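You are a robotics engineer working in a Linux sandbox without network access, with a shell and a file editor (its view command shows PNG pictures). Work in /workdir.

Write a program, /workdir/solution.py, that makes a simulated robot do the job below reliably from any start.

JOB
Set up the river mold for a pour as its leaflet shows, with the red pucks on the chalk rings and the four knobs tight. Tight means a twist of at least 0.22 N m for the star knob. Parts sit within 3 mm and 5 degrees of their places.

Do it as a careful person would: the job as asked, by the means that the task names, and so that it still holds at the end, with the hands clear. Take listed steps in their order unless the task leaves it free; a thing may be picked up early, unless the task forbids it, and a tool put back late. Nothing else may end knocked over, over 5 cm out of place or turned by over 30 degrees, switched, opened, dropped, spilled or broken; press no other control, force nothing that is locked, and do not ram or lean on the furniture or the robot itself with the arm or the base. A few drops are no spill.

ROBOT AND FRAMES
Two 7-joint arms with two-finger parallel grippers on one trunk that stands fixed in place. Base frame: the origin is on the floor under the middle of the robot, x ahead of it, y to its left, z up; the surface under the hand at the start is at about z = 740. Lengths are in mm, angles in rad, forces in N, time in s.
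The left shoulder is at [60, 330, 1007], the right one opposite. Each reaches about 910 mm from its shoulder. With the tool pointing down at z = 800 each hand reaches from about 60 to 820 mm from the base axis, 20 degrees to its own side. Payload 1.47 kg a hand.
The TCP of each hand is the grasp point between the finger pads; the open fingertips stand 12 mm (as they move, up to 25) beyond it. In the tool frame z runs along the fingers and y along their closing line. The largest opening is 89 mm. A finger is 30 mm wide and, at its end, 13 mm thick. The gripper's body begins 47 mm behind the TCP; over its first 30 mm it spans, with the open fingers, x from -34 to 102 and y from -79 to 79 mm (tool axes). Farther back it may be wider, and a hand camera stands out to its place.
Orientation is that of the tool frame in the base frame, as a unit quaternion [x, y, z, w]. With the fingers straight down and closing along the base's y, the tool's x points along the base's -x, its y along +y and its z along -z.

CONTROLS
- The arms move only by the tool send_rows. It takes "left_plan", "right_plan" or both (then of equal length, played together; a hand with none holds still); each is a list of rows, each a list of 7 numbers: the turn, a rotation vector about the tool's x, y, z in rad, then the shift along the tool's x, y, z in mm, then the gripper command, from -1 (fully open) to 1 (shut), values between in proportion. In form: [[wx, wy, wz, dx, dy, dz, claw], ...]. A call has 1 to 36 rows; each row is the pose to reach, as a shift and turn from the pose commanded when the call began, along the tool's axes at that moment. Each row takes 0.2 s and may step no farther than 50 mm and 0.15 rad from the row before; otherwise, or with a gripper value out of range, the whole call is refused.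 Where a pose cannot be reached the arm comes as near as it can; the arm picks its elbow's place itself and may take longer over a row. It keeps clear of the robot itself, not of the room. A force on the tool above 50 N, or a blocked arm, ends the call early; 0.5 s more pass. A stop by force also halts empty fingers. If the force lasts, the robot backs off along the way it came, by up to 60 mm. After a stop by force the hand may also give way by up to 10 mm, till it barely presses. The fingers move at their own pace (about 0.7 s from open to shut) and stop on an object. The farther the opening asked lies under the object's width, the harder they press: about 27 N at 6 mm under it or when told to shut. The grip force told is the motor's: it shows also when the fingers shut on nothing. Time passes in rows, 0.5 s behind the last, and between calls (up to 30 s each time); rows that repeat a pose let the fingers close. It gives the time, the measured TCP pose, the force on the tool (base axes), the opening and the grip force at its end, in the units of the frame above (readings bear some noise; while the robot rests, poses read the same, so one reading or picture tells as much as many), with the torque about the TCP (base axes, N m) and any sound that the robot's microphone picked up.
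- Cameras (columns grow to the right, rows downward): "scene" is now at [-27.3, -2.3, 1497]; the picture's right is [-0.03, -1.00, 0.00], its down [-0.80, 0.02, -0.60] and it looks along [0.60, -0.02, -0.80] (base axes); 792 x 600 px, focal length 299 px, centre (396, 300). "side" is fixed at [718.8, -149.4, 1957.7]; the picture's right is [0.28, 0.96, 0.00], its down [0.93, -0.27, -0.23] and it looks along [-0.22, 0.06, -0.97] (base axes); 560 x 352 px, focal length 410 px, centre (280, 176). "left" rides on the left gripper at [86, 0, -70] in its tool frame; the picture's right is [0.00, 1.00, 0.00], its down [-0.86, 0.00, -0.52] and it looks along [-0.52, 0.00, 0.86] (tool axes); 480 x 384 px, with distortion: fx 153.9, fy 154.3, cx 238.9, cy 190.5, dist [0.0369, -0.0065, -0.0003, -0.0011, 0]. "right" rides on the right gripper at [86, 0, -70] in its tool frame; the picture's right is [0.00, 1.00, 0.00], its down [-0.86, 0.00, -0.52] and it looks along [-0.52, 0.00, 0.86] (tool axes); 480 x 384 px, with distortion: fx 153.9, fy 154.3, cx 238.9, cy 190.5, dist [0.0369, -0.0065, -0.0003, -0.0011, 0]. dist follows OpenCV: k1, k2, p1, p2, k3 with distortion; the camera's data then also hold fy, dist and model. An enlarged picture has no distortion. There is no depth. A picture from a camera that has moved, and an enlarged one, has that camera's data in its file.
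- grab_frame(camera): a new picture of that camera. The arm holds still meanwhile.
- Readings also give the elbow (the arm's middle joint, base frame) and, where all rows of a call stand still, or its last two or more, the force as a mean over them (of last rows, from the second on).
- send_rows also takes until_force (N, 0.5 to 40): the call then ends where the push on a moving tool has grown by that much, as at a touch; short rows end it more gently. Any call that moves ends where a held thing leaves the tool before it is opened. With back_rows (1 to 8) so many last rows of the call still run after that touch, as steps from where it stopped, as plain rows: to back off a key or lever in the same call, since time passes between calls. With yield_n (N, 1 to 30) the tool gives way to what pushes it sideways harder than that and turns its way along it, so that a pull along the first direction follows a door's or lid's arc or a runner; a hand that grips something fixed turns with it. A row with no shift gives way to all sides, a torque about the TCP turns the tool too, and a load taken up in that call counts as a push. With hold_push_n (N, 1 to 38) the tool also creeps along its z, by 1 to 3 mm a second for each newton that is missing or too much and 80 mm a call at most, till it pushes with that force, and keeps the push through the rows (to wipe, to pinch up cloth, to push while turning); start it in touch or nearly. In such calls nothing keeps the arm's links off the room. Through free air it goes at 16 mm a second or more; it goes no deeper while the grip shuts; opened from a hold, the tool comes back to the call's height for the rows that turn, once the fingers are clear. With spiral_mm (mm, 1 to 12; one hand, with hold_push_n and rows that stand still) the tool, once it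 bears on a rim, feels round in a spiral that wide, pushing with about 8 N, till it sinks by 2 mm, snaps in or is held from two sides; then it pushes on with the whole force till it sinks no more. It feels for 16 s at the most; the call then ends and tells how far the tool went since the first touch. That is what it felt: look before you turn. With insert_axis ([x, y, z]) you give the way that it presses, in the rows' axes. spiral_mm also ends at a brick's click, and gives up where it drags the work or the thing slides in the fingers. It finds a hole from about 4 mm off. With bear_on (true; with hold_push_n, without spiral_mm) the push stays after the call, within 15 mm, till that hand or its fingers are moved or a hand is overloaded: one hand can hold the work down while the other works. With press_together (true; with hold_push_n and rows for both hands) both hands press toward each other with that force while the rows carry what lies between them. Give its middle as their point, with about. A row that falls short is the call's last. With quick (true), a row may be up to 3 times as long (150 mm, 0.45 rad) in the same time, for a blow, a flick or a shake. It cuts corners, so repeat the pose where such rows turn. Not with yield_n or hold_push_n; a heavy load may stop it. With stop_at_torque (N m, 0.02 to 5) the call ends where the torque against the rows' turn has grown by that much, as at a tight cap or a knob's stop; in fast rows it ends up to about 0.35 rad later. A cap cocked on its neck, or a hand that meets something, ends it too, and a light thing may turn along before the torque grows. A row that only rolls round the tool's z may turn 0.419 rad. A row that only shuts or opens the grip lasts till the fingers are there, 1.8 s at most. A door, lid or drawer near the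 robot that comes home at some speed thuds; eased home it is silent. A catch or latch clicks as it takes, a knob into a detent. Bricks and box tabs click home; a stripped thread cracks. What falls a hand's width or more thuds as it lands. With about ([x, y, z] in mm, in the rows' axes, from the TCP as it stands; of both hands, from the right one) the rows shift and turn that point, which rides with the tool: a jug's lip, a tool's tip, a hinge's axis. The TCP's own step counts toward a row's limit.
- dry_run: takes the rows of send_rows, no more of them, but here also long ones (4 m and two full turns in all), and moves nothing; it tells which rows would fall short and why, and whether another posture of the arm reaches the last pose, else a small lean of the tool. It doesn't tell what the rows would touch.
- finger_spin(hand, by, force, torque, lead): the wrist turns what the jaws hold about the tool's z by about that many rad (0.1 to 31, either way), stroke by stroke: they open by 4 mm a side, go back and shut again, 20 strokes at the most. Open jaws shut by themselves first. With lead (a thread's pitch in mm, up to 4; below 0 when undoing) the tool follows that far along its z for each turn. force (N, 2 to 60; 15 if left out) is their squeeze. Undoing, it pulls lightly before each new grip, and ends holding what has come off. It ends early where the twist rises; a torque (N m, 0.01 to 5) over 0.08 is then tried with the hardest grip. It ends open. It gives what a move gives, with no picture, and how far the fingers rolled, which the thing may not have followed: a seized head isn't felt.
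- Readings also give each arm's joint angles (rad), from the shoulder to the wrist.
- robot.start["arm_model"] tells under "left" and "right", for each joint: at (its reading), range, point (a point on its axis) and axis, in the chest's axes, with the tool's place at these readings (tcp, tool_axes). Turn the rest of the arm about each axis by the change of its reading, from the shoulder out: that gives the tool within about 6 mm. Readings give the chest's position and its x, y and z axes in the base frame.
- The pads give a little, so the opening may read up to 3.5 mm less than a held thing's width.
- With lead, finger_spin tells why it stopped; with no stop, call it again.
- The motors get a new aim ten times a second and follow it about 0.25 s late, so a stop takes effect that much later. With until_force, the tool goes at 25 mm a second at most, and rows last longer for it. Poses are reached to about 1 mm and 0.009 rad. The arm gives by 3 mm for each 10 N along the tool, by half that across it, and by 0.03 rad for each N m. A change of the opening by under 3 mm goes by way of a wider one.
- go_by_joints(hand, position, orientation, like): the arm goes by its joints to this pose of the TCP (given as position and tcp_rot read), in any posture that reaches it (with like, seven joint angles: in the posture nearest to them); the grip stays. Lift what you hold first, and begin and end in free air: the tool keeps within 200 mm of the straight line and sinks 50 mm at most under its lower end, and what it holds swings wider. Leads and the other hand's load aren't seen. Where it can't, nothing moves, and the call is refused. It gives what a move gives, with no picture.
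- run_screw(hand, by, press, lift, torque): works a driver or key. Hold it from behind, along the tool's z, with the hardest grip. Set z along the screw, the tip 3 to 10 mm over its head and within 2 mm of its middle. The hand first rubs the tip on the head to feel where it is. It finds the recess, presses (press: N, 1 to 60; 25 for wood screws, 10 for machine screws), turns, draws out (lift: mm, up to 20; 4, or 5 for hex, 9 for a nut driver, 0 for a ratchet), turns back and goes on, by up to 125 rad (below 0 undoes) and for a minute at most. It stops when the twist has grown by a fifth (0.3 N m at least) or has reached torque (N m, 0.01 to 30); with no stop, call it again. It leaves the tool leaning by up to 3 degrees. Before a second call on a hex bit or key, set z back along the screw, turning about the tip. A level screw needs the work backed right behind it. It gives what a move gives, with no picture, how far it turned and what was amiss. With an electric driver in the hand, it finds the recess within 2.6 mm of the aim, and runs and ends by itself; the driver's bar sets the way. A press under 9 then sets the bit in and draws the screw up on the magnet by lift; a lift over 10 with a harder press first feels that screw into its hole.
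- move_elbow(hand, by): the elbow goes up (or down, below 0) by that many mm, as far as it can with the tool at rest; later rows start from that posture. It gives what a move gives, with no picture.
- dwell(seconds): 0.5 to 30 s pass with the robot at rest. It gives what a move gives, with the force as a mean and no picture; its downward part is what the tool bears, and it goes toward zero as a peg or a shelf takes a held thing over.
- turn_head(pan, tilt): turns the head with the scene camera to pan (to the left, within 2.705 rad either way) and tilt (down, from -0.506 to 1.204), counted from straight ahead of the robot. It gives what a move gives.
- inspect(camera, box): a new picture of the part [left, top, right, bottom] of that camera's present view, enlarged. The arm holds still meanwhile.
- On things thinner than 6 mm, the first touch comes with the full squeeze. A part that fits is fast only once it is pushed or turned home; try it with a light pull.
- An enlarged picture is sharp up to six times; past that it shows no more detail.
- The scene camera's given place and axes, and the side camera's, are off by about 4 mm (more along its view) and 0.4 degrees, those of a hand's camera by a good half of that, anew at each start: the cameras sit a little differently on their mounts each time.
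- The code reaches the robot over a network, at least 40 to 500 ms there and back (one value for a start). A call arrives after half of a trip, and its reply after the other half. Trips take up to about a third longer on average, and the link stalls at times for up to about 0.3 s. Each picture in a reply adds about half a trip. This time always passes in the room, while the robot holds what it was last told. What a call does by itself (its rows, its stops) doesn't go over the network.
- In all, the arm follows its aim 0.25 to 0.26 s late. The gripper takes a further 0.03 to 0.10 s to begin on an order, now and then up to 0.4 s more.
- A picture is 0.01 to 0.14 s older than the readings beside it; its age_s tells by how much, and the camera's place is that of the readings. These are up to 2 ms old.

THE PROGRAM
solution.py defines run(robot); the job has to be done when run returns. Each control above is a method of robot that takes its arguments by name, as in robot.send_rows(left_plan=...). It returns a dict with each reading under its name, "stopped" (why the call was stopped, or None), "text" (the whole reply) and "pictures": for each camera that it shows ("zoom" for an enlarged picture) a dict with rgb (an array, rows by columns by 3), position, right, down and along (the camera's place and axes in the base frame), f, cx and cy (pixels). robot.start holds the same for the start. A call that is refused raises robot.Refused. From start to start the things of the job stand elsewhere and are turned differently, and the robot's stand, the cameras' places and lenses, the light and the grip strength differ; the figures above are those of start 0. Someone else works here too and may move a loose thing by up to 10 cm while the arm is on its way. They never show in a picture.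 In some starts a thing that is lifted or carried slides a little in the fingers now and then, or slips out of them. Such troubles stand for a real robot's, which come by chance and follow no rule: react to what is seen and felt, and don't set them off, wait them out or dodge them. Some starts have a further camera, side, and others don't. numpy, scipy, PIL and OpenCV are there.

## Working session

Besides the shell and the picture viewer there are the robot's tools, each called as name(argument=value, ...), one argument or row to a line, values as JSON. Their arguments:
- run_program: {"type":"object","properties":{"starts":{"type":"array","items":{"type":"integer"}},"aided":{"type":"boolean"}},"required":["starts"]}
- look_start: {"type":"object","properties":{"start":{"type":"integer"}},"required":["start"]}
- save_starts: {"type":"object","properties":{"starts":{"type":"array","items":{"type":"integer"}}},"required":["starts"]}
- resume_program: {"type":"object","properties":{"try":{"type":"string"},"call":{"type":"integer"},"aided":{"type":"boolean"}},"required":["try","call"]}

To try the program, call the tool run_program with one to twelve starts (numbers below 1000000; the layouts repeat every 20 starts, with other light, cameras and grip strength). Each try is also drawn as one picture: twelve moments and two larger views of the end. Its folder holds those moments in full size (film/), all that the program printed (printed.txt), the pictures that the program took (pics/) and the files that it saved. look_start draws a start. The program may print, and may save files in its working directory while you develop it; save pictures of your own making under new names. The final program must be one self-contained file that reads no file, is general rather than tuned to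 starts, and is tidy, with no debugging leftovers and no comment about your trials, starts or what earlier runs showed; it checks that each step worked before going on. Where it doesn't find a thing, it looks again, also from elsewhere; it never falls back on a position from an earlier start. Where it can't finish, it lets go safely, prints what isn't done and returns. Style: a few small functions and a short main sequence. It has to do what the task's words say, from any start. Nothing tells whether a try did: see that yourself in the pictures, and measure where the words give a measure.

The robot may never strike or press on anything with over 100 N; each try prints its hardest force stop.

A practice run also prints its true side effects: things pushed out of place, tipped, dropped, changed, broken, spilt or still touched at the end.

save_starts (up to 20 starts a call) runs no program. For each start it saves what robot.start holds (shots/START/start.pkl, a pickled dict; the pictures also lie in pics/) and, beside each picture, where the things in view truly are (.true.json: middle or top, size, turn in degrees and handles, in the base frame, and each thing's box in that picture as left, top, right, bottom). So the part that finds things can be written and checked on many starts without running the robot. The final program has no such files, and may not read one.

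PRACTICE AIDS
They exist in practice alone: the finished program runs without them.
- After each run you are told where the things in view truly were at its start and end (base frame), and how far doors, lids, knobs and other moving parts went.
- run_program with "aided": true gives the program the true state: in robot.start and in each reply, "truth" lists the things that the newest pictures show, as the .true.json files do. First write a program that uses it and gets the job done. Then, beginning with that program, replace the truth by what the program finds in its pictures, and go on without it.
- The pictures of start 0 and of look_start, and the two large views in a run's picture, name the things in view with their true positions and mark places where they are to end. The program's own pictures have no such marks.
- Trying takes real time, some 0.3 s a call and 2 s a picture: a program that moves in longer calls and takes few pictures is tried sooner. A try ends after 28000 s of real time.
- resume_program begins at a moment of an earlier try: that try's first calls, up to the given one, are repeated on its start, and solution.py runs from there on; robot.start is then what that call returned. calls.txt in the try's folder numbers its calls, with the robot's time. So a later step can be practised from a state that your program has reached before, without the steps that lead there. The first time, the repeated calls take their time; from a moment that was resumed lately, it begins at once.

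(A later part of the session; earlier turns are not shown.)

View /workdir/dev/a.png

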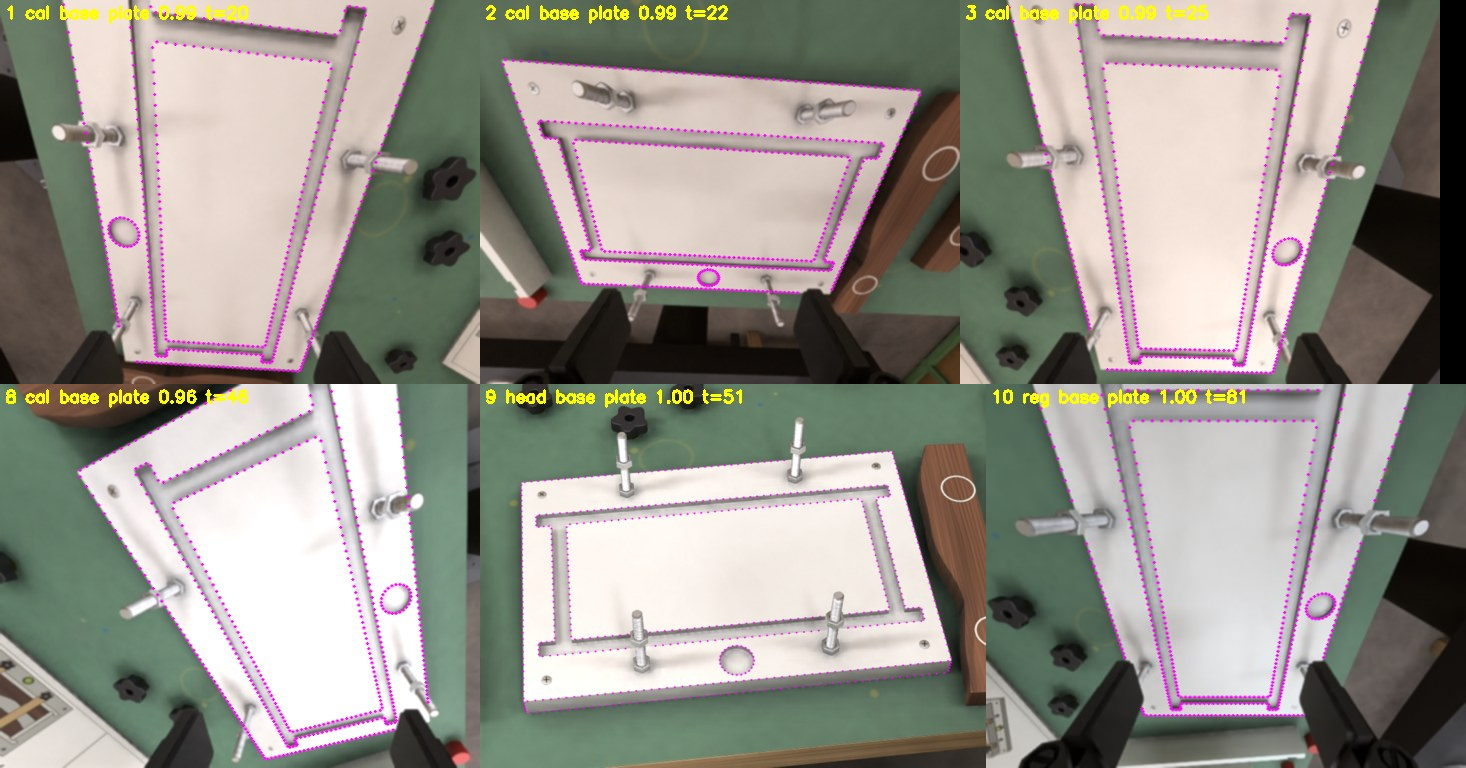

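```bash
cd /workdir && ls -la . src dev runs && cat build.sh && cat src/a_geom.py src/dbg.py
```

```text
.:
total 80
drwxr-xr-x  9 agent agent  4096 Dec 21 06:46 .
drwxr-xr-x 22 root  root   4096 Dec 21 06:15 ..
drwxr-xr-x  2 agent agent  4096 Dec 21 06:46 __pycache__
-rwxr-xr-x  1 agent agent   295 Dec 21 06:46 build.sh
drwxr-xr-x  2 agent agent  4096 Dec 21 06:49 dev
drwxr-xr-x  2 agent agent  4096 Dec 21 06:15 pics
drwxr-xr-x  9 agent agent  4096 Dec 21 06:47 runs
drwxr-xr-x 22 agent agent  4096 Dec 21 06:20 shots
-rw-r--r--  1 agent agent 39727 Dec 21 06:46 solution.py
drwxr-xr-x  2 agent agent  4096 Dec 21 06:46 src
drwxr-xr-x  3 agent agent  4096 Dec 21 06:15 start0

dev:
total 18244
drwxr-xr-x 2 agent agent     4096 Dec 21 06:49 .
drwxr-xr-x 9 agent agent     4096 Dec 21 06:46 ..
-rw-r--r-- 1 agent agent  1427791 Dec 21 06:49 a.png
-rw-r--r-- 1 agent agent  1025671 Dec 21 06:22 b.png
-rw-r--r-- 1 agent agent 12024588 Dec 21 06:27 ba.pkl
-rw-r--r-- 1 agent agent     3970 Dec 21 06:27 ba.py
-rw-r--r-- 1 agent agent     2208 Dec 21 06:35 lib0.py
-rw-r--r-- 1 agent agent      769 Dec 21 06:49 m.py
-rw-r--r-- 1 agent agent      658 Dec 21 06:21 ov.py
-rw-r--r-- 1 agent agent  2091501 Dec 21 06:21 ov0.png
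-rw-r--r-- 1 agent agent  2062529 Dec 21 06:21 ov1.png
-rw-r--r-- 1 agent agent     1570 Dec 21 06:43 t.py
-rw-r--r-- 1 agent agent      894 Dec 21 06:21 tr.py
-rw-r--r-- 1 agent agent     1375 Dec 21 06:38 tv.py
-rw-r--r-- 1 agent agent     1086 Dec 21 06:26 u.py

runs:
total 36
drwxr-xr-x 9 agent agent 4096 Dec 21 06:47 .
drwxr-xr-x 9 agent agent 4096 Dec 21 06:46 ..
drwxr-xr-x 4 agent agent 4096 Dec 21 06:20 002_start0
drwxr-xr-x 4 agent agent 4096 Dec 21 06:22 003_start0
drwxr-xr-x 4 agent agent 4096 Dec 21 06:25 004_start0
drwxr-xr-x 4 agent agent 4096 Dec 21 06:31 005_start0
drwxr-xr-x 4 agent agent 4096 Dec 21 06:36 006_start15
drwxr-xr-x 4 agent agent 4096 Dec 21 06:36 006_start2
drwxr-xr-x 4 agent agent 4096 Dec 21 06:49 007_start0

src:
total 56
drwxr-xr-x 2 agent agent  4096 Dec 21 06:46 .
drwxr-xr-x 9 agent agent  4096 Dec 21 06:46 ..
-rw-r--r-- 1 agent agent  7539 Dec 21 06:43 a_geom.py
-rw-r--r-- 1 agent agent 10812 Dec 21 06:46 b_vision.py
-rw-r--r-- 1 agent agent  8016 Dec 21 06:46 c_arm.py
-rw-r--r-- 1 agent agent 10348 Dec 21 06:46 d_bench.py
-rw-r--r-- 1 agent agent  2012 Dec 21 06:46 dbg.py
-rw-r--r-- 1 agent agent  1000 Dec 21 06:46 x1.py
#!/bin/bash
# build.sh [extra main file]  -> solution.py with debug lines
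cd /workdir/src
cat a_geom.py dbg.py b_vision.py c_arm.py d_bench.py $(ls e_*.py f_*.py 2>/dev/null) > ../solution.py
[ -n "$1" ] && cat "$1" >> ../solution.py
python3 -m py_compile ../solution.py && wc -l ../solution.py
"""Sets up the river mold: walls, slabs, pucks, clamp bars, knobs and level, in the leaflet's order.

Lengths are in mm and angles in rad. A pose is a 4 x 4 matrix. A part's frame lies in the middle of
its top face with x along the part; the mold's frame lies in the middle of the base plate's top face,
with y along the plate and the level's pocket toward -x.
"""
import itertools
import math

import cv2
import numpy as np
from scipy.interpolate import PchipInterpolator
from scipy.optimize import least_squares
from scipy.spatial import cKDTree
from scipy.spatial.transform import Rotation

PI = math.pi
TABLE = 740.0
ROOMY = 25.0
UP = np.array([0.0, 0.0, 1.0])


# ---------------------------------------------------------------- poses

def pose(position=(0, 0, 0), turn=(0, 0, 0)):
    matrix = np.eye(4)
    matrix[:3, :3] = Rotation.from_rotvec(turn).as_matrix()
    matrix[:3, 3] = position
    return matrix


def flat(x=0.0, y=0.0, z=0.0, yaw=0.0):
    return pose((x, y, z), (0, 0, yaw))


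def nudged(frame, step):
    """The frame shifted by step[:3] and turned by step[3:], in its own axes."""
    return frame @ pose(step[:3], step[3:])


def offset(frame, other):
    """The step that leads from one frame to the other."""
    between = inverse(frame) @ other
    return np.r_[between[:3, 3], Rotation.from_matrix(between[:3, :3]).as_rotvec()]


def inverse(frame):
    return np.linalg.inv(frame)


def carry_points(frame, points):
    return np.asarray(points) @ frame[:3, :3].T + frame[:3, 3]


def raised(frame, by):
    return flat(z=by) @ frame


def yaw_of(frame):
    return math.atan2(frame[1, 0], frame[0, 0])


def wrap(angle, period=2 * PI):
    return (angle + period / 2) % period - period / 2


def norm(vectors):
    return np.linalg.norm(vectors, axis=-1)


def apart(frame, other):
    return norm(frame[:2, 3] - other[:2, 3])


def box(frame, low, high):
    """A solid: the pose of its middle and its half sizes."""
    low, high = np.array(low, float), np.array(high, float)
    return frame @ pose((low + high) / 2), np.abs(high - low) / 2


# ---------------------------------------------------------------- the kit

def rectangle(half_x, half_y):
    return np.array([(-half_x, -half_y), (half_x, -half_y), (half_x, half_y), (-half_x, half_y)], float)


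def circle(radius, x=0.0, y=0.0, count=24):
    angles = np.arange(count) * 2 * PI / count
    return np.c_[x + radius * np.cos(angles), y + radius * np.sin(angles)]


def along_outline(outline, spacing):
    """Points along a closed outline and its direction at each."""
    points, directions = [], []
    for start, end in zip(outline, np.roll(outline, -1, axis=0)):
        length = norm(end - start)
        count = max(1, round(length / spacing), 3 * (length > 10))
        points += [start + (end - start) * (i + 0.5) / count for i in range(count)]
        directions += [(end - start) / length] * count
    return np.array(points), np.array(directions)


class Shape:
    """An upright prism, with the points of its edges that a camera may see."""

    def __init__(self, name, outline, height, colour, stands_out, period, marks=(), spots=(), side=None, spacing=5.0):
        self.name, self.outline, self.height, self.period = name, np.array(outline, float), height, period
        self.colour, self.stands_out = np.array(colour), np.array(stands_out, np.float32)
        self.half = np.abs(self.outline).max(axis=0)
        self.spots = np.array(spots, float).reshape(-1, 2)
        rim, ways = along_outline(self.outline, 1.0)
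        self.rim, self.outward = cKDTree(rim), ways[:, ::-1] * (1, -1)
        side = side or height
        edges = []
        for point, way in zip(*along_outline(self.outline, spacing)):
            outward = (way[1], -way[0], 0)
            edges.append(((*point, 0), (*way, 0), UP, outward))
            edges.append(((*point, -side), (*way, 0), -UP, outward))
        for mark in marks:
            edges += [((*point, 0), (*way, 0), UP, UP) for point, way in zip(*along_outline(mark, spacing))]
        ways = np.roll(self.outline, -1, axis=0) - self.outline
        ways /= norm(ways)[:, None]
        for corner, before, after in zip(self.outline, np.roll(ways, 1, axis=0), ways):
            if before[0] * after[1] - before[1] * after[0] > 0.8:
                faces = (before[1], -before[0], 0), (after[1], -after[0], 0)
                edges += [((*corner, -z), UP, *faces) for z in np.arange(3, side - 2, 4)]
        self.points, self.ways, self.face_a, self.face_b = np.array(edges, float).transpose(1, 0, 2)

    def solid(self, frame):
        return box(frame, (*-self.half, -self.height), (*self.half, 0))

    def clearance(self, frame, points):
        """How far the points keep beside or above the shape."""
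        local = carry_points(inverse(frame), points)
        local = local[(np.abs(local[:, :2]) < self.half + ROOMY).all(axis=1) & (local[:, 2] < ROOMY)]
        beside, nearest = self.rim.query(local[:, :2])
        beside *= np.sign(((local[:, :2] - self.rim.data[nearest]) * self.outward[nearest]).sum(axis=1))
        return np.maximum(beside, local[:, 2]).min(initial=ROOMY)


def long_wall_outline():
    notched = [(155, 6), (142.6, 6), (142.6, 2), (129.4, 2), (129.4, 6)]
    return [(-155, -6), (155, -6)] + notched + [(-x, y) for x, y in reversed(notched)]


def slab_outline():
    widths = {-129: 44.2, -100: 42.2, -75: 38.3, -44: 33.4, -20: 36.8, 0: 43.4, 22: 46.7,
              52: 46.0, 80: 46.6, 100: 43.2, 129: 35.0}
    x = np.linspace(129, -129, 44)
    live_edge = np.c_[x, PchipInterpolator(list(widths), list(widths.values()))(x) - 23.4]
    return [(-129, -23.4), (129, -23.4), *live_edge]


def knob_outline():
    angles = np.arange(40) * 2 * PI / 40
    return (15.5 + 2.5 * np.cos(5 * angles))[:, None] * np.c_[np.cos(angles), np.sin(angles)]


def groove_outline():
    quarter = [(72.6, 155.6), (59.4, 155.6), (59.4, 142.6)]
    half = quarter + [(-x, y) for x, y in reversed(quarter)]
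    return np.array(half + [(-x, -y) for x, y in half])


BRIGHT, REDDISH = (0.33, 0.33, 0.33), (1.5, -1.5, 0)
PLATE = Shape("base plate", rectangle(112, 168), 18, (1, 1, 1), BRIGHT, 2 * PI, spacing=6,
              marks=[groove_outline(), rectangle(59.4, 129.4), circle(13.6, -93)])
LONG_WALL = Shape("long wall", long_wall_outline(), 44, (1.1, 1.1, 1.1), BRIGHT, 2 * PI,
                  spots=[(x, 4) for x in (-139, -136, -133, 133, 136, 139)])
SHORT_WALL = Shape("short wall", rectangle(63.5, 6), 44, (1.1, 1.1, 1.1), BRIGHT, PI, spacing=4)
SLAB = Shape("slab", slab_outline(), 22, (0.51, 0.38, 0.3), REDDISH, 2 * PI,
             marks=[circle(r, x, -8.3) for x in (-75, 75) for r in (13.9, 15.3)],
             spots=[circle(14.6, x, -8.3) for x in (-75, 75)])
PUCK = Shape("puck", circle(12.8), 22, (0.86, 0.28, 0.26), REDDISH, 0)
BAR = Shape("clamp bar", rectangle(106, 13), 16, (0.91, 0.77, 0.6), (1, 0, -0.3), PI,
            marks=[circle(5, x, count=12) for x in (-90, 90)], spots=[circle(2, x) for x in (-90, 90)])
KNOB = Shape("knob", knob_outline(), 20, (0.19, 0.2, 0.19), (0, -1.5, 0), 2 * PI / 5, side=10,
             marks=[circle(4, count=12)])
LEVEL = Shape("level", circle(12.8), 15, (0.94, 0.98, 0.33), (0.6, 0.6, -1.2), 0)
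STUD = Shape("stud", circle(4, count=12), 72.5, (0.8, 0.8, 0.8), BRIGHT, 0)
NUT = Shape("nut", circle(7.5, count=12), 44, (0.8, 0.8, 0.8), BRIGHT, 0)
LEAFLET_FOOT = Shape("leaflet", rectangle(210, 12), 1, (1, 1, 1), BRIGHT, PI)
KIT = {LONG_WALL: 2, SHORT_WALL: 2, SLAB: 2, PUCK: 4, BAR: 2, KNOB: 4, LEVEL: 1}

import pickle, time  #DBG
np.set_printoptions(precision=2, suppress=True, linewidth=220)  #DBG
class DBG:  #DBG
    n = 0; t = 0; log = []; truth = []; k = 0; t0 = time.time()  #DBG
    def say(*a): print(f'[{DBG.t:.0f}s #{DBG.n}]', *a, flush=True)  #DBG
    def pic(name, reply): DBG.truth = reply.get('truth', [])  #DBG
    def reply(arm, r):  #DBG
        DBG.t = r['t']; DBG.n = getattr(arm.robot, '_n', 0)  #DBG
        known = ('t', 'left_', 'right_', 'chest', 'head pan', 'left joints allow', 'right joints allow')  #DBG
        extra = [l for l in r['text'].split('\n') if not l.startswith(('t:',) + known[1:])]  #DBG
        if extra: DBG.say('   >', arm.side, ' | '.join(extra).replace("; the commanded pose now lies on the row's line, as far along as the tool got", '').replace('the force on the tool changed by as much as was asked', 'touch'), r[arm.side + '_wrist_force'], r[arm.side + '_ft_torque'])  #DBG
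    def fit(tag, shape, frame, share, pictures, solids):  #DBG
        ims = []  #DBG
        for p in pictures:  #DBG
            im = np.clip(p.image * 215, 0, 255).astype(np.uint8)[..., ::-1].copy()  #DBG
            rays = carry_points(inverse(frame), p.frame[:3, 3]) - shape.points  #DBG
            facing = np.maximum((rays * shape.face_a).sum(axis=1), (rays * shape.face_b).sum(axis=1))  #DBG
            keep = (facing > 0.03 * norm(rays)) & p.sees(carry_points(frame, shape.points), solids)  #DBG
            for u in p.project(carry_points(frame, shape.points[keep])): cv2.circle(im, (int(u[0] * 16 - 8), int(u[1] * 16 - 8)), 14, (255, 0, 255), -1, cv2.LINE_AA, 4)  #DBG
            ims.append(cv2.resize(im, (im.shape[1] * 384 // im.shape[0], 384), interpolation=cv2.INTER_AREA))  #DBG
        DBG.k += 1; im = np.hstack(ims); cv2.putText(im, f'{DBG.k} {tag} {shape.name} {share:.2f} t={DBG.t:.0f}', (5, 18), 0, 0.55, (0, 255, 255), 2)  #DBG
        cv2.imwrite(f'd{DBG.k:03d}_{tag}.jpg', im, [1, 88])  #DBG
def six(d): return np.r_[d[:3], np.array(d[3:]) * 1000].round(1)  #DBG
```

```bash
cd /workdir && cat src/b_vision.py src/c_arm.py
```

```text
# ---------------------------------------------------------------- seeing

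class Picture:
    """An enlarged (undistorted) picture; frame is its camera's pose, with x right, y down and z along."""

    def __init__(self, data, mount=np.eye(4), white=(210, 210, 210)):
        self.given = np.eye(4)
        self.given[:3, :3] = Rotation.from_matrix(np.c_[data["right"], data["down"], data["along"]]).as_matrix()
        self.given[:3, 3] = data["position"]
        self.frame = self.given @ mount
        self.f, self.centre = data["f"], np.array([data["cx"], data["cy"]], float)
        self.size = np.array(data["rgb"].shape[1::-1])
        self.image = cv2.GaussianBlur(data["rgb"].astype(np.float32), (0, 0), 0.8) / np.float32(white)

    def project(self, points):
        local = carry_points(inverse(self.frame), points)
        return self.centre + self.f * local[..., :2] / np.maximum(local[..., 2:], 1e-3)

    def holds(self, pixels, margin=3):
        return ((pixels > margin) & (pixels < self.size - margin)).all(axis=-1)

    def colours(self, pixels):
        pixels = np.clip(pixels - 0.5, -9, 9999).astype(np.float32)
        return cv2.remap(self.image, pixels[..., 0], pixels[..., 1], cv2.INTER_LINEAR, borderMode=cv2.BORDER_REPLICATE)

    def sees(self, points, solids):
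        """Which points lie in the picture with none of the solids before them."""
        seen = self.holds(self.project(points))
        for frame, half in solids:
            into = inverse(frame)
            start = carry_points(into, points)
            ray = carry_points(into, self.frame[:3, 3]) - start + 1e-9
            first, second = (-half - start) / ray, (half - start) / ray
            enters = np.maximum(np.minimum(first, second).max(axis=1), 1.5 / norm(ray))
            leaves = np.maximum(first, second).min(axis=1)
            seen &= (enters > leaves) | (leaves > 1)
        return seen


def edge_profiles(shape, frame, pictures, solids, reach):
    """For each visible edge point: how a step of the frame moves it across its edge (in pixels), the
    contrast found across that edge, and the size of a pixel there."""
    slopes, profiles, pixel_sizes = [np.zeros((0, 6))], [np.zeros((0, 2 * reach + 1))], [np.zeros(0)]
    for picture in pictures:
        rays = carry_points(inverse(frame), picture.frame[:3, 3]) - shape.points
        facing = np.maximum((rays * shape.face_a).sum(axis=1), (rays * shape.face_b).sum(axis=1))
        keep = (facing > 0.03 * norm(rays)) & picture.sees(carry_points(frame, shape.points), solids)
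        if not keep.any():
            continue
        points = shape.points[keep]
        pixels = picture.project(carry_points(frame, points))
        along = picture.project(carry_points(frame, points + 0.1 * shape.ways[keep])) - pixels
        along /= norm(along)[:, None] + 1e-9
        across = along[:, ::-1] * (1, -1)
        moved = [picture.project(carry_points(nudged(frame, step), points)) for step in np.eye(6) * 1e-4]
        slopes.append(((np.array(moved) - pixels) * across).sum(axis=2).T / 1e-4)
        line = pixels[:, None] + across[:, None] * np.arange(-reach - 1, reach + 2)[:, None]
        colours = sum(picture.colours(line + k * along[:, None]) for k in (-1.5, 0, 1.5)) / 3
        profiles.append(norm(colours[:, 2:] - colours[:, :-2]) / np.sqrt(norm(colours[:, 1:-1]) + 0.1))
        pixel_sizes.append(norm(rays[keep]) / picture.f)
    return np.vstack(slopes), np.vstack(profiles), np.concatenate(pixel_sizes)


def edge_peaks(profiles):
    """The strength (0 to 1) of the edges in contrast profiles, and where exactly they lie."""
    left, middle, right = profiles[:, :-2], profiles[:, 1:-1], profiles[:, 2:]
    is_peak = (middle >= left) & (middle > right) & (middle > 0.015)
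    shift = 0.5 * (left - right) / np.minimum(left - 2 * middle + right, -1e-9)
    return is_peak * middle / (middle + 0.08), np.arange(middle.shape[1]) - middle.shape[1] // 2 + shift * is_peak


def best_step(slopes, strength, spread):
    """The step within the spread that puts the most edge points on edges, searched coarse to fine."""
    best, width = np.zeros(6), 2.0 * spread
    gain = np.sqrt((slopes ** 2).mean(axis=0))
    rows, middle = np.arange(len(slopes)), strength.shape[1] // 2
    for _ in range(3):
        axes = np.argsort(-width * gain)[:3]
        counts = np.zeros(6, int)
        counts[axes] = np.minimum(np.ceil(width * gain)[axes], 7)
        pitch = width / np.maximum(counts, 1)
        steps = best + np.array(list(itertools.product(*[range(-n, n + 1) for n in counts]))) * pitch
        soft = strength.copy()
        tolerance = max(1, round(0.7 * (pitch * gain).max()))
        for _ in range(tolerance):
            beside = np.maximum(np.roll(soft, 1, axis=1), np.roll(soft, -1, axis=1))
            soft = np.maximum(soft, beside * 0.6 ** (1 / tolerance))
        columns = np.clip(np.rint(steps @ slopes.T).astype(int) + middle, 0, 2 * middle)
        score = soft[rows, columns].mean(axis=1) - 0.004 * ((steps / spread) ** 2).sum(axis=1)
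        best, width = steps[score.argmax()], np.where(counts > 0, 1.5 * pitch, width)
        if (width * gain).max() < 2:
            break
    return best


def fit(shape, guess, spread, pictures, solids=()):
    """The pose near the guess at which the shape's edges match the pictures, and the share that does.
    The spread tells, for each of the frame's shifts and turns, how far off the guess may be."""
    spread, frame = np.array(spread, float), guess
    slopes = edge_profiles(shape, frame, pictures, solids, 1)[0]
    if len(slopes) < 10:
        return guess, 0.0
    reach = int(min(2.5 * np.percentile(norm(slopes * spread), 90) + 4, 150))
    slopes, profiles, _ = edge_profiles(shape, frame, pictures, solids, reach)
    frame = nudged(frame, best_step(slopes, edge_peaks(profiles)[0], spread))
    for window in (2.5, 1.5, 1.0, 0.8):
        slopes, profiles, pixel_sizes = edge_profiles(shape, frame, pictures, solids, 8)
        if len(slopes) < 10:
            return guess, 0.0
        strength, places = edge_peaks(profiles)
        scale = window * np.maximum(1, 0.3 / pixel_sizes)[:, None]
        weights = strength / (1 + (places / scale) ** 2) ** 2
        rows, chosen = np.arange(len(slopes)), weights.argmax(axis=1)
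        weights, misses = weights[rows, chosen], places[rows, chosen]
        normal = slopes.T @ (slopes * weights[:, None]) + np.diag(spread ** -2)
        frame = nudged(frame, np.linalg.solve(normal, slopes.T @ (weights * misses) + offset(frame, guess) / spread ** 2))
    telling = slopes[:, :2] ** 2 * pixel_sizes[:, None] ** 2 + 0.01
    return frame, (np.minimum(weights / 0.3, 1) @ telling / telling.sum(axis=0)).mean()


def colour_match(shape, colours):
    """From 0 to 1: how like the shape's top the colours are."""
    ratio = np.log((colours + 0.08) / (shape.colour + 0.08))
    shade = ratio.mean(axis=-1)
    return np.exp(-(shade / 0.35) ** 2 - (norm(ratio - shade[..., None]) / 0.3) ** 2)


def top_colours(shape, frame, pictures, solids=()):
    rim, ways = along_outline(shape.outline, 8)
    points = carry_points(frame, np.c_[rim + 4.5 * ways[:, ::-1] * (-1, 1), np.zeros(len(rim))])
    return np.vstack([p.colours(p.project(points)[None])[0][p.sees(points, solids)] for p in pictures])


def plan_view(pictures, area, z, pitch):
    """The pictures laid out on the plane at height z, with x down the rows and y along the columns."""
    x, y = np.meshgrid(np.arange(*area[0], pitch), np.arange(*area[1], pitch), indexing="ij")
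    points = np.stack([x, y, np.full_like(x, z)], axis=-1)
    view, best = np.zeros(points.shape, np.float32), np.full(x.shape, -np.inf)
    for picture in pictures:
        pixels = picture.project(points)
        depth = np.minimum(pixels, picture.size - pixels).min(axis=-1)
        view[depth > best] = picture.colours(pixels)[depth > best]
        best = np.maximum(best, depth)
    return view


def candidates(shape, pictures, area, z):
    """Level poses with the top at height z at which the shape's outline and colour show best."""
    pitch = 2.0 if shape.half.max() > 30 else 1.0
    size = int(norm(shape.half) / pitch) + 2
    area = np.array(area, float) + np.array([-size, size]) * pitch
    view = plan_view(pictures, area, z, pitch)
    relief = cv2.GaussianBlur(view @ shape.stands_out, (0, 0), 0.7)
    slope = np.stack(np.gradient(relief), axis=-1)
    slope = cv2.GaussianBlur(slope / (norm(slope)[..., None] + 0.04), (0, 0), 0.7)
    features = np.dstack([slope, colour_match(shape, view)]).astype(np.float32)
    rim, ways = along_outline(shape.outline, pitch)
    inward = ways[:, ::-1] * (-1, 1)
    period = PI if shape is LONG_WALL else shape.period
    scores, yaws = 0.0, 0.0
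    for yaw in np.arange(0, period or 1e-3, 2.5 * pitch / norm(shape.half)):
        turn = flat(yaw=yaw)[:2, :2]
        template = np.zeros((2 * size + 1, 2 * size + 1, 3), np.float32)
        for depth, values in ((0, np.c_[inward @ turn.T, np.zeros(len(rim))]), (4.5, (0, 0, 0.4))):
            cells = np.rint((rim + depth * inward) @ turn.T / pitch).astype(int) + size
            np.add.at(template, tuple(cells.T), np.divide(values, len(rim)))
        score = cv2.matchTemplate(features, template, cv2.TM_CCORR)
        scores, yaws = np.maximum(scores, score), np.where(score > scores, yaw, yaws)
    tops = np.argwhere((scores == cv2.dilate(scores, np.ones((11, 11)))) & (scores > 0.4))
    tops = sorted(map(tuple, tops), key=lambda cell: -scores[cell])
    return [flat(*(area[:, 0] + (np.array(cell) + size) * pitch), z, yaws[cell]) for cell in tops]


def spot_contrast(shape, frame, pictures, solids):
    """How much the shape's notches, holes or rings stand out from its top."""
    points = carry_points(frame, np.c_[shape.spots, np.zeros(len(shape.spots))])
    spots = np.vstack([p.colours(p.project(points)[None])[0][p.sees(points, solids)] for p in pictures])
    top = top_colours(shape, frame, pictures, solids)
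    return norm(spots - np.median(top, axis=0)).mean() if len(spots) and len(top) else 0.0


def likeness(shape, frame, share, pictures, solids):
    """From 0 to 1: how sure it is that the shape lies there, by its edges and its colour."""
    colours = top_colours(shape, frame, pictures, solids)
    return share * np.minimum(colour_match(shape, colours) / 0.4, 1).mean() if len(colours) else 0.0


def settle(shape, guess, pictures, solids, play=2.5):
    """The likeness and the pose of a part that stands upright within the play of the guess."""
    spread = (play, play, 0.6, 0.003, 0.003, 0.8 * play / norm(shape.half) if shape.period else 1e-3)
    frame, share = fit(shape, guess, spread, pictures, solids)
    return likeness(shape, frame, share, pictures, solids), flat(*frame[:2, 3], guess[2, 3], yaw_of(frame))


# ---------------------------------------------------------------- the robot

class Trouble(Exception):
    """A step did not work."""


HAND_CAMERA = pose((85.6, 0, -70), (0, -0.5440, 0)) @ flat(yaw=PI / 2)
UPPER_ARM, FOREARM, WRIST_SIDE, WRIST_DROP = 297.7, 351.2, 76.0, 247.0
OPEN = 89.0


def tip_beyond(opening):
    """How far the fingertips stand beyond the TCP."""
    return np.interp(opening, (0, 18, 36, 53, 71, 89), (24.8, 25.2, 24.5, 23.2, 19.8, 12.5))


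def hand_boxes(opening):
    """The gripper as pairs of corners in the tool frame; the camera comes last."""
    inner, tip = opening / 2, tip_beyond(opening)
    finger = [(15, 0, 13, 40, 0), (16, -2, 17, 52, 38), (16, 0, 32, 72, 50)]
    boxes = [((-x, side * (inner + y0), tip - z0), (x, side * (inner + y1), tip - z1))
             for x, y0, y1, z0, z1 in finger for side in (-1, 1)]
    return boxes + [((-7, -87, -95), (7, 87, -46)), ((-30, -50, -150), (30, 50, -49)),
                    ((-50, -42, -290), (42, 42, -100)), ((50, -20, -130), (104, 20, -54))]


def hand_points(opening):
    """Points on the gripper's underside and on its edges."""
    points = []
    for index, (low, high) in enumerate(hand_boxes(opening)):
        pitch = 4 if index < 2 else 8
        x, y = np.meshgrid(*[np.linspace(a, b, int(abs(b - a) / pitch) + 2) for a, b in zip(low[:2], high[:2])])
        points.append(np.c_[x.ravel(), y.ravel(), np.full(x.size, high[2])])
        points += [[(a, b, z) for a in (low[0], high[0]) for b in np.linspace(low[1], high[1], 3)]
                   for z in np.arange(low[2], high[2], 20)]
    return np.vstack(points)


def pointing_down(position, yaw):
    """The tool pose with the fingers straight down and the hand camera toward the yaw."""
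    return flat(*position, yaw) @ pose(turn=(PI, 0, 0))


class Camera:
    def __init__(self, robot, name):
        self.robot, self.name = robot, name
        self.lens = robot.start["pictures"][name]
        self.mount, self.white = np.eye(4), np.full(3, 210.0)

    def shoot(self, frame, points):
        """An enlarged picture that holds the points, with the camera at about that frame."""
        size = np.array(self.lens["rgb"].shape[1::-1])
        local = carry_points(inverse(frame), points)
        rays = np.clip(local[:, :2] / np.maximum(local[:, 2:], 1), -1.7, 1.7)
        rays *= 1 + self.lens.get("dist", [0])[0] * np.minimum(norm(rays), 1.2)[:, None] ** 2
        pixels = np.clip(rays * self.lens["f"] + (self.lens["cx"], self.lens["cy"]), 0, size)
        low, high = pixels.min(axis=0), pixels.max(axis=0)
        half = np.maximum((high - low) / 2, size / 12)
        middle = np.clip((low + high) / 2, half, size - half)
        reply = self.robot.inspect(camera=self.name, box=[int(v) for v in (*(middle - half), *(middle + half))])
        DBG.pic(self.name, reply)  #DBG
        return Picture(reply["pictures"]["zoom"], self.mount, self.white)


class Arm:
    def __init__(self, robot, side):
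        self.robot, self.side = robot, side
        self.sign = 1 if side == "left" else -1
        self.shoulder = np.array([60.0, 330.0 * self.sign, 1007.0])
        self.camera = Camera(robot, side)
        self.opening = OPEN
        self.parked = False
        self.read(robot.start)

    def read(self, reply):
        DBG.reply(self, reply)  #DBG
        self.pose = pose(reply[self.side + "_position"], Rotation.from_quat(reply[self.side + "_tcp_rot"]).as_rotvec())
        self.width = reply[self.side + "_width"]
        self.force = np.array(reply.get(self.side + "_mean force", reply[self.side + "_wrist_force"]))
        self.elbow = np.array(reply[self.side + "_elbow"])
        self.stopped, self.text = reply["stopped"], reply["text"]

    def rows(self, steps, **options):
        claw = float(np.clip(1 - 2 * self.opening / OPEN, -1, 1))
        plan = [[*map(float, step[3:]), *map(float, step[:3]), claw] for step in steps]
        self.read(self.robot.send_rows(**{self.side + "_plan": plan}, **options))

    def move(self, target, pace=25.0, **options):
        """Goes straight to the target; tells whether it got there without a stop."""
        step = offset(self.pose, target)
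        count = min(int(max(norm(step[:3]) / pace, norm(step[3:]) / 0.1)) + 1, 36)
        self.rows([step * (i + 1) / count for i in range(count)], **options)
        return not self.stopped

    def open_to(self, opening):
        self.opening = opening
        self.rows([np.zeros(6)])

    def posture(self, target, slack=10.0):
        """The joint angles, with the elbow on top, that reach the target; None if it is out of reach."""
        axis = target[:3, 2]
        toward = target[:3, 3] - WRIST_DROP * axis - self.shoulder
        azimuth = math.atan2(toward[1], toward[0])
        radial = np.array([math.cos(azimuth), math.sin(azimuth), 0])
        ahead = radial - (radial @ axis) * axis
        wrist = toward - WRIST_SIDE * ahead / norm(ahead)
        span = norm(wrist)
        roll = math.atan2(target[:3, 1] @ ahead, target[:3, 0] @ ahead)
        if not 200 < span < UPPER_ARM + FOREARM - slack or abs(roll) > PI - 0.2:
            return None
        lift = math.acos((UPPER_ARM ** 2 + span ** 2 - FOREARM ** 2) / (2 * UPPER_ARM * span))
        bend = math.acos((span ** 2 - UPPER_ARM ** 2 - FOREARM ** 2) / (2 * UPPER_ARM * FOREARM))
        shoulder, elbow = math.atan2(wrist @ radial, wrist[2]) - lift - 0.177, bend + 0.4
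        return np.array([-self.sign * azimuth, shoulder, 0, elbow, 0,
                         PI - shoulder - elbow - math.asin(axis @ radial), self.sign * roll])

    def drawn_in(self, target):
        """The target, moved toward the shoulder and turned as far as it takes to reach it."""
        inward = (self.shoulder - target[:3, 3]) * (1, 1, 0)
        for distance, turn in itertools.product(range(0, 400, 3), (0, 0.1, -0.1, 0.25)):
            nearer = pose(inward / norm(inward) * distance) @ target @ flat(yaw=turn)
            if self.posture(nearer, 8) is not None:
                return nearer
        raise Trouble("a place is out of reach")

    def between(self, start, end, share):
        """A pose on the arc round the shoulder from start to end."""
        ends = []
        for frame in (start, end):
            x, y, z = frame[:3, 3] - self.shoulder
            local = flat(yaw=-math.atan2(y, x)) @ frame
            tilt = Rotation.align_vectors([local[:3, 2]], [-UP])[0].as_rotvec()
            ends.append(np.array([math.atan2(y, x), math.hypot(x, y), z, yaw_of(pose(turn=-tilt) @ local), *tilt]))
        azimuth, radius, z, yaw, *tilt = ends[0] + share * (ends[1] - ends[0])
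        return flat(*self.shoulder, azimuth) @ pose((radius, 0, z), tilt) @ pointing_down((0, 0, 0), yaw)

    def swing(self, target):
        """Goes to the target by the joints, in legs, from and to free air."""
        start, self.parked = self.pose, False
        legs = int(norm(target[:3, 3] - start[:3, 3]) / 450) + 1
        for leg in range(legs):
            goal = self.drawn_in(self.between(start, target, (leg + 1) / legs))
            self.read(self.robot.go_by_joints(hand=self.side, position=goal[:3, 3].tolist(),
                                              orientation=Rotation.from_matrix(goal[:3, :3]).as_quat().tolist(),
                                              like=self.posture(goal, 0).tolist()))
            if self.stopped:
                return False
        return True

    def look(self, points):
        picture = self.camera.shoot(self.pose @ HAND_CAMERA, points)
        self.pose = picture.given @ inverse(HAND_CAMERA)
        return picture

    def solids(self):
        """What the arm hides from a camera."""
        wrist = carry_points(self.pose, (0, 0, -WRIST_DROP))
        forearm = pose(self.elbow, Rotation.align_vectors([wrist - self.elbow], [UP])[0].as_rotvec())
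        return [box(self.pose, *corners) for corners in hand_boxes(self.width)] + [
            box(forearm, (-55, -55, -50), (55, 55, norm(wrist - self.elbow) + 30))]
```

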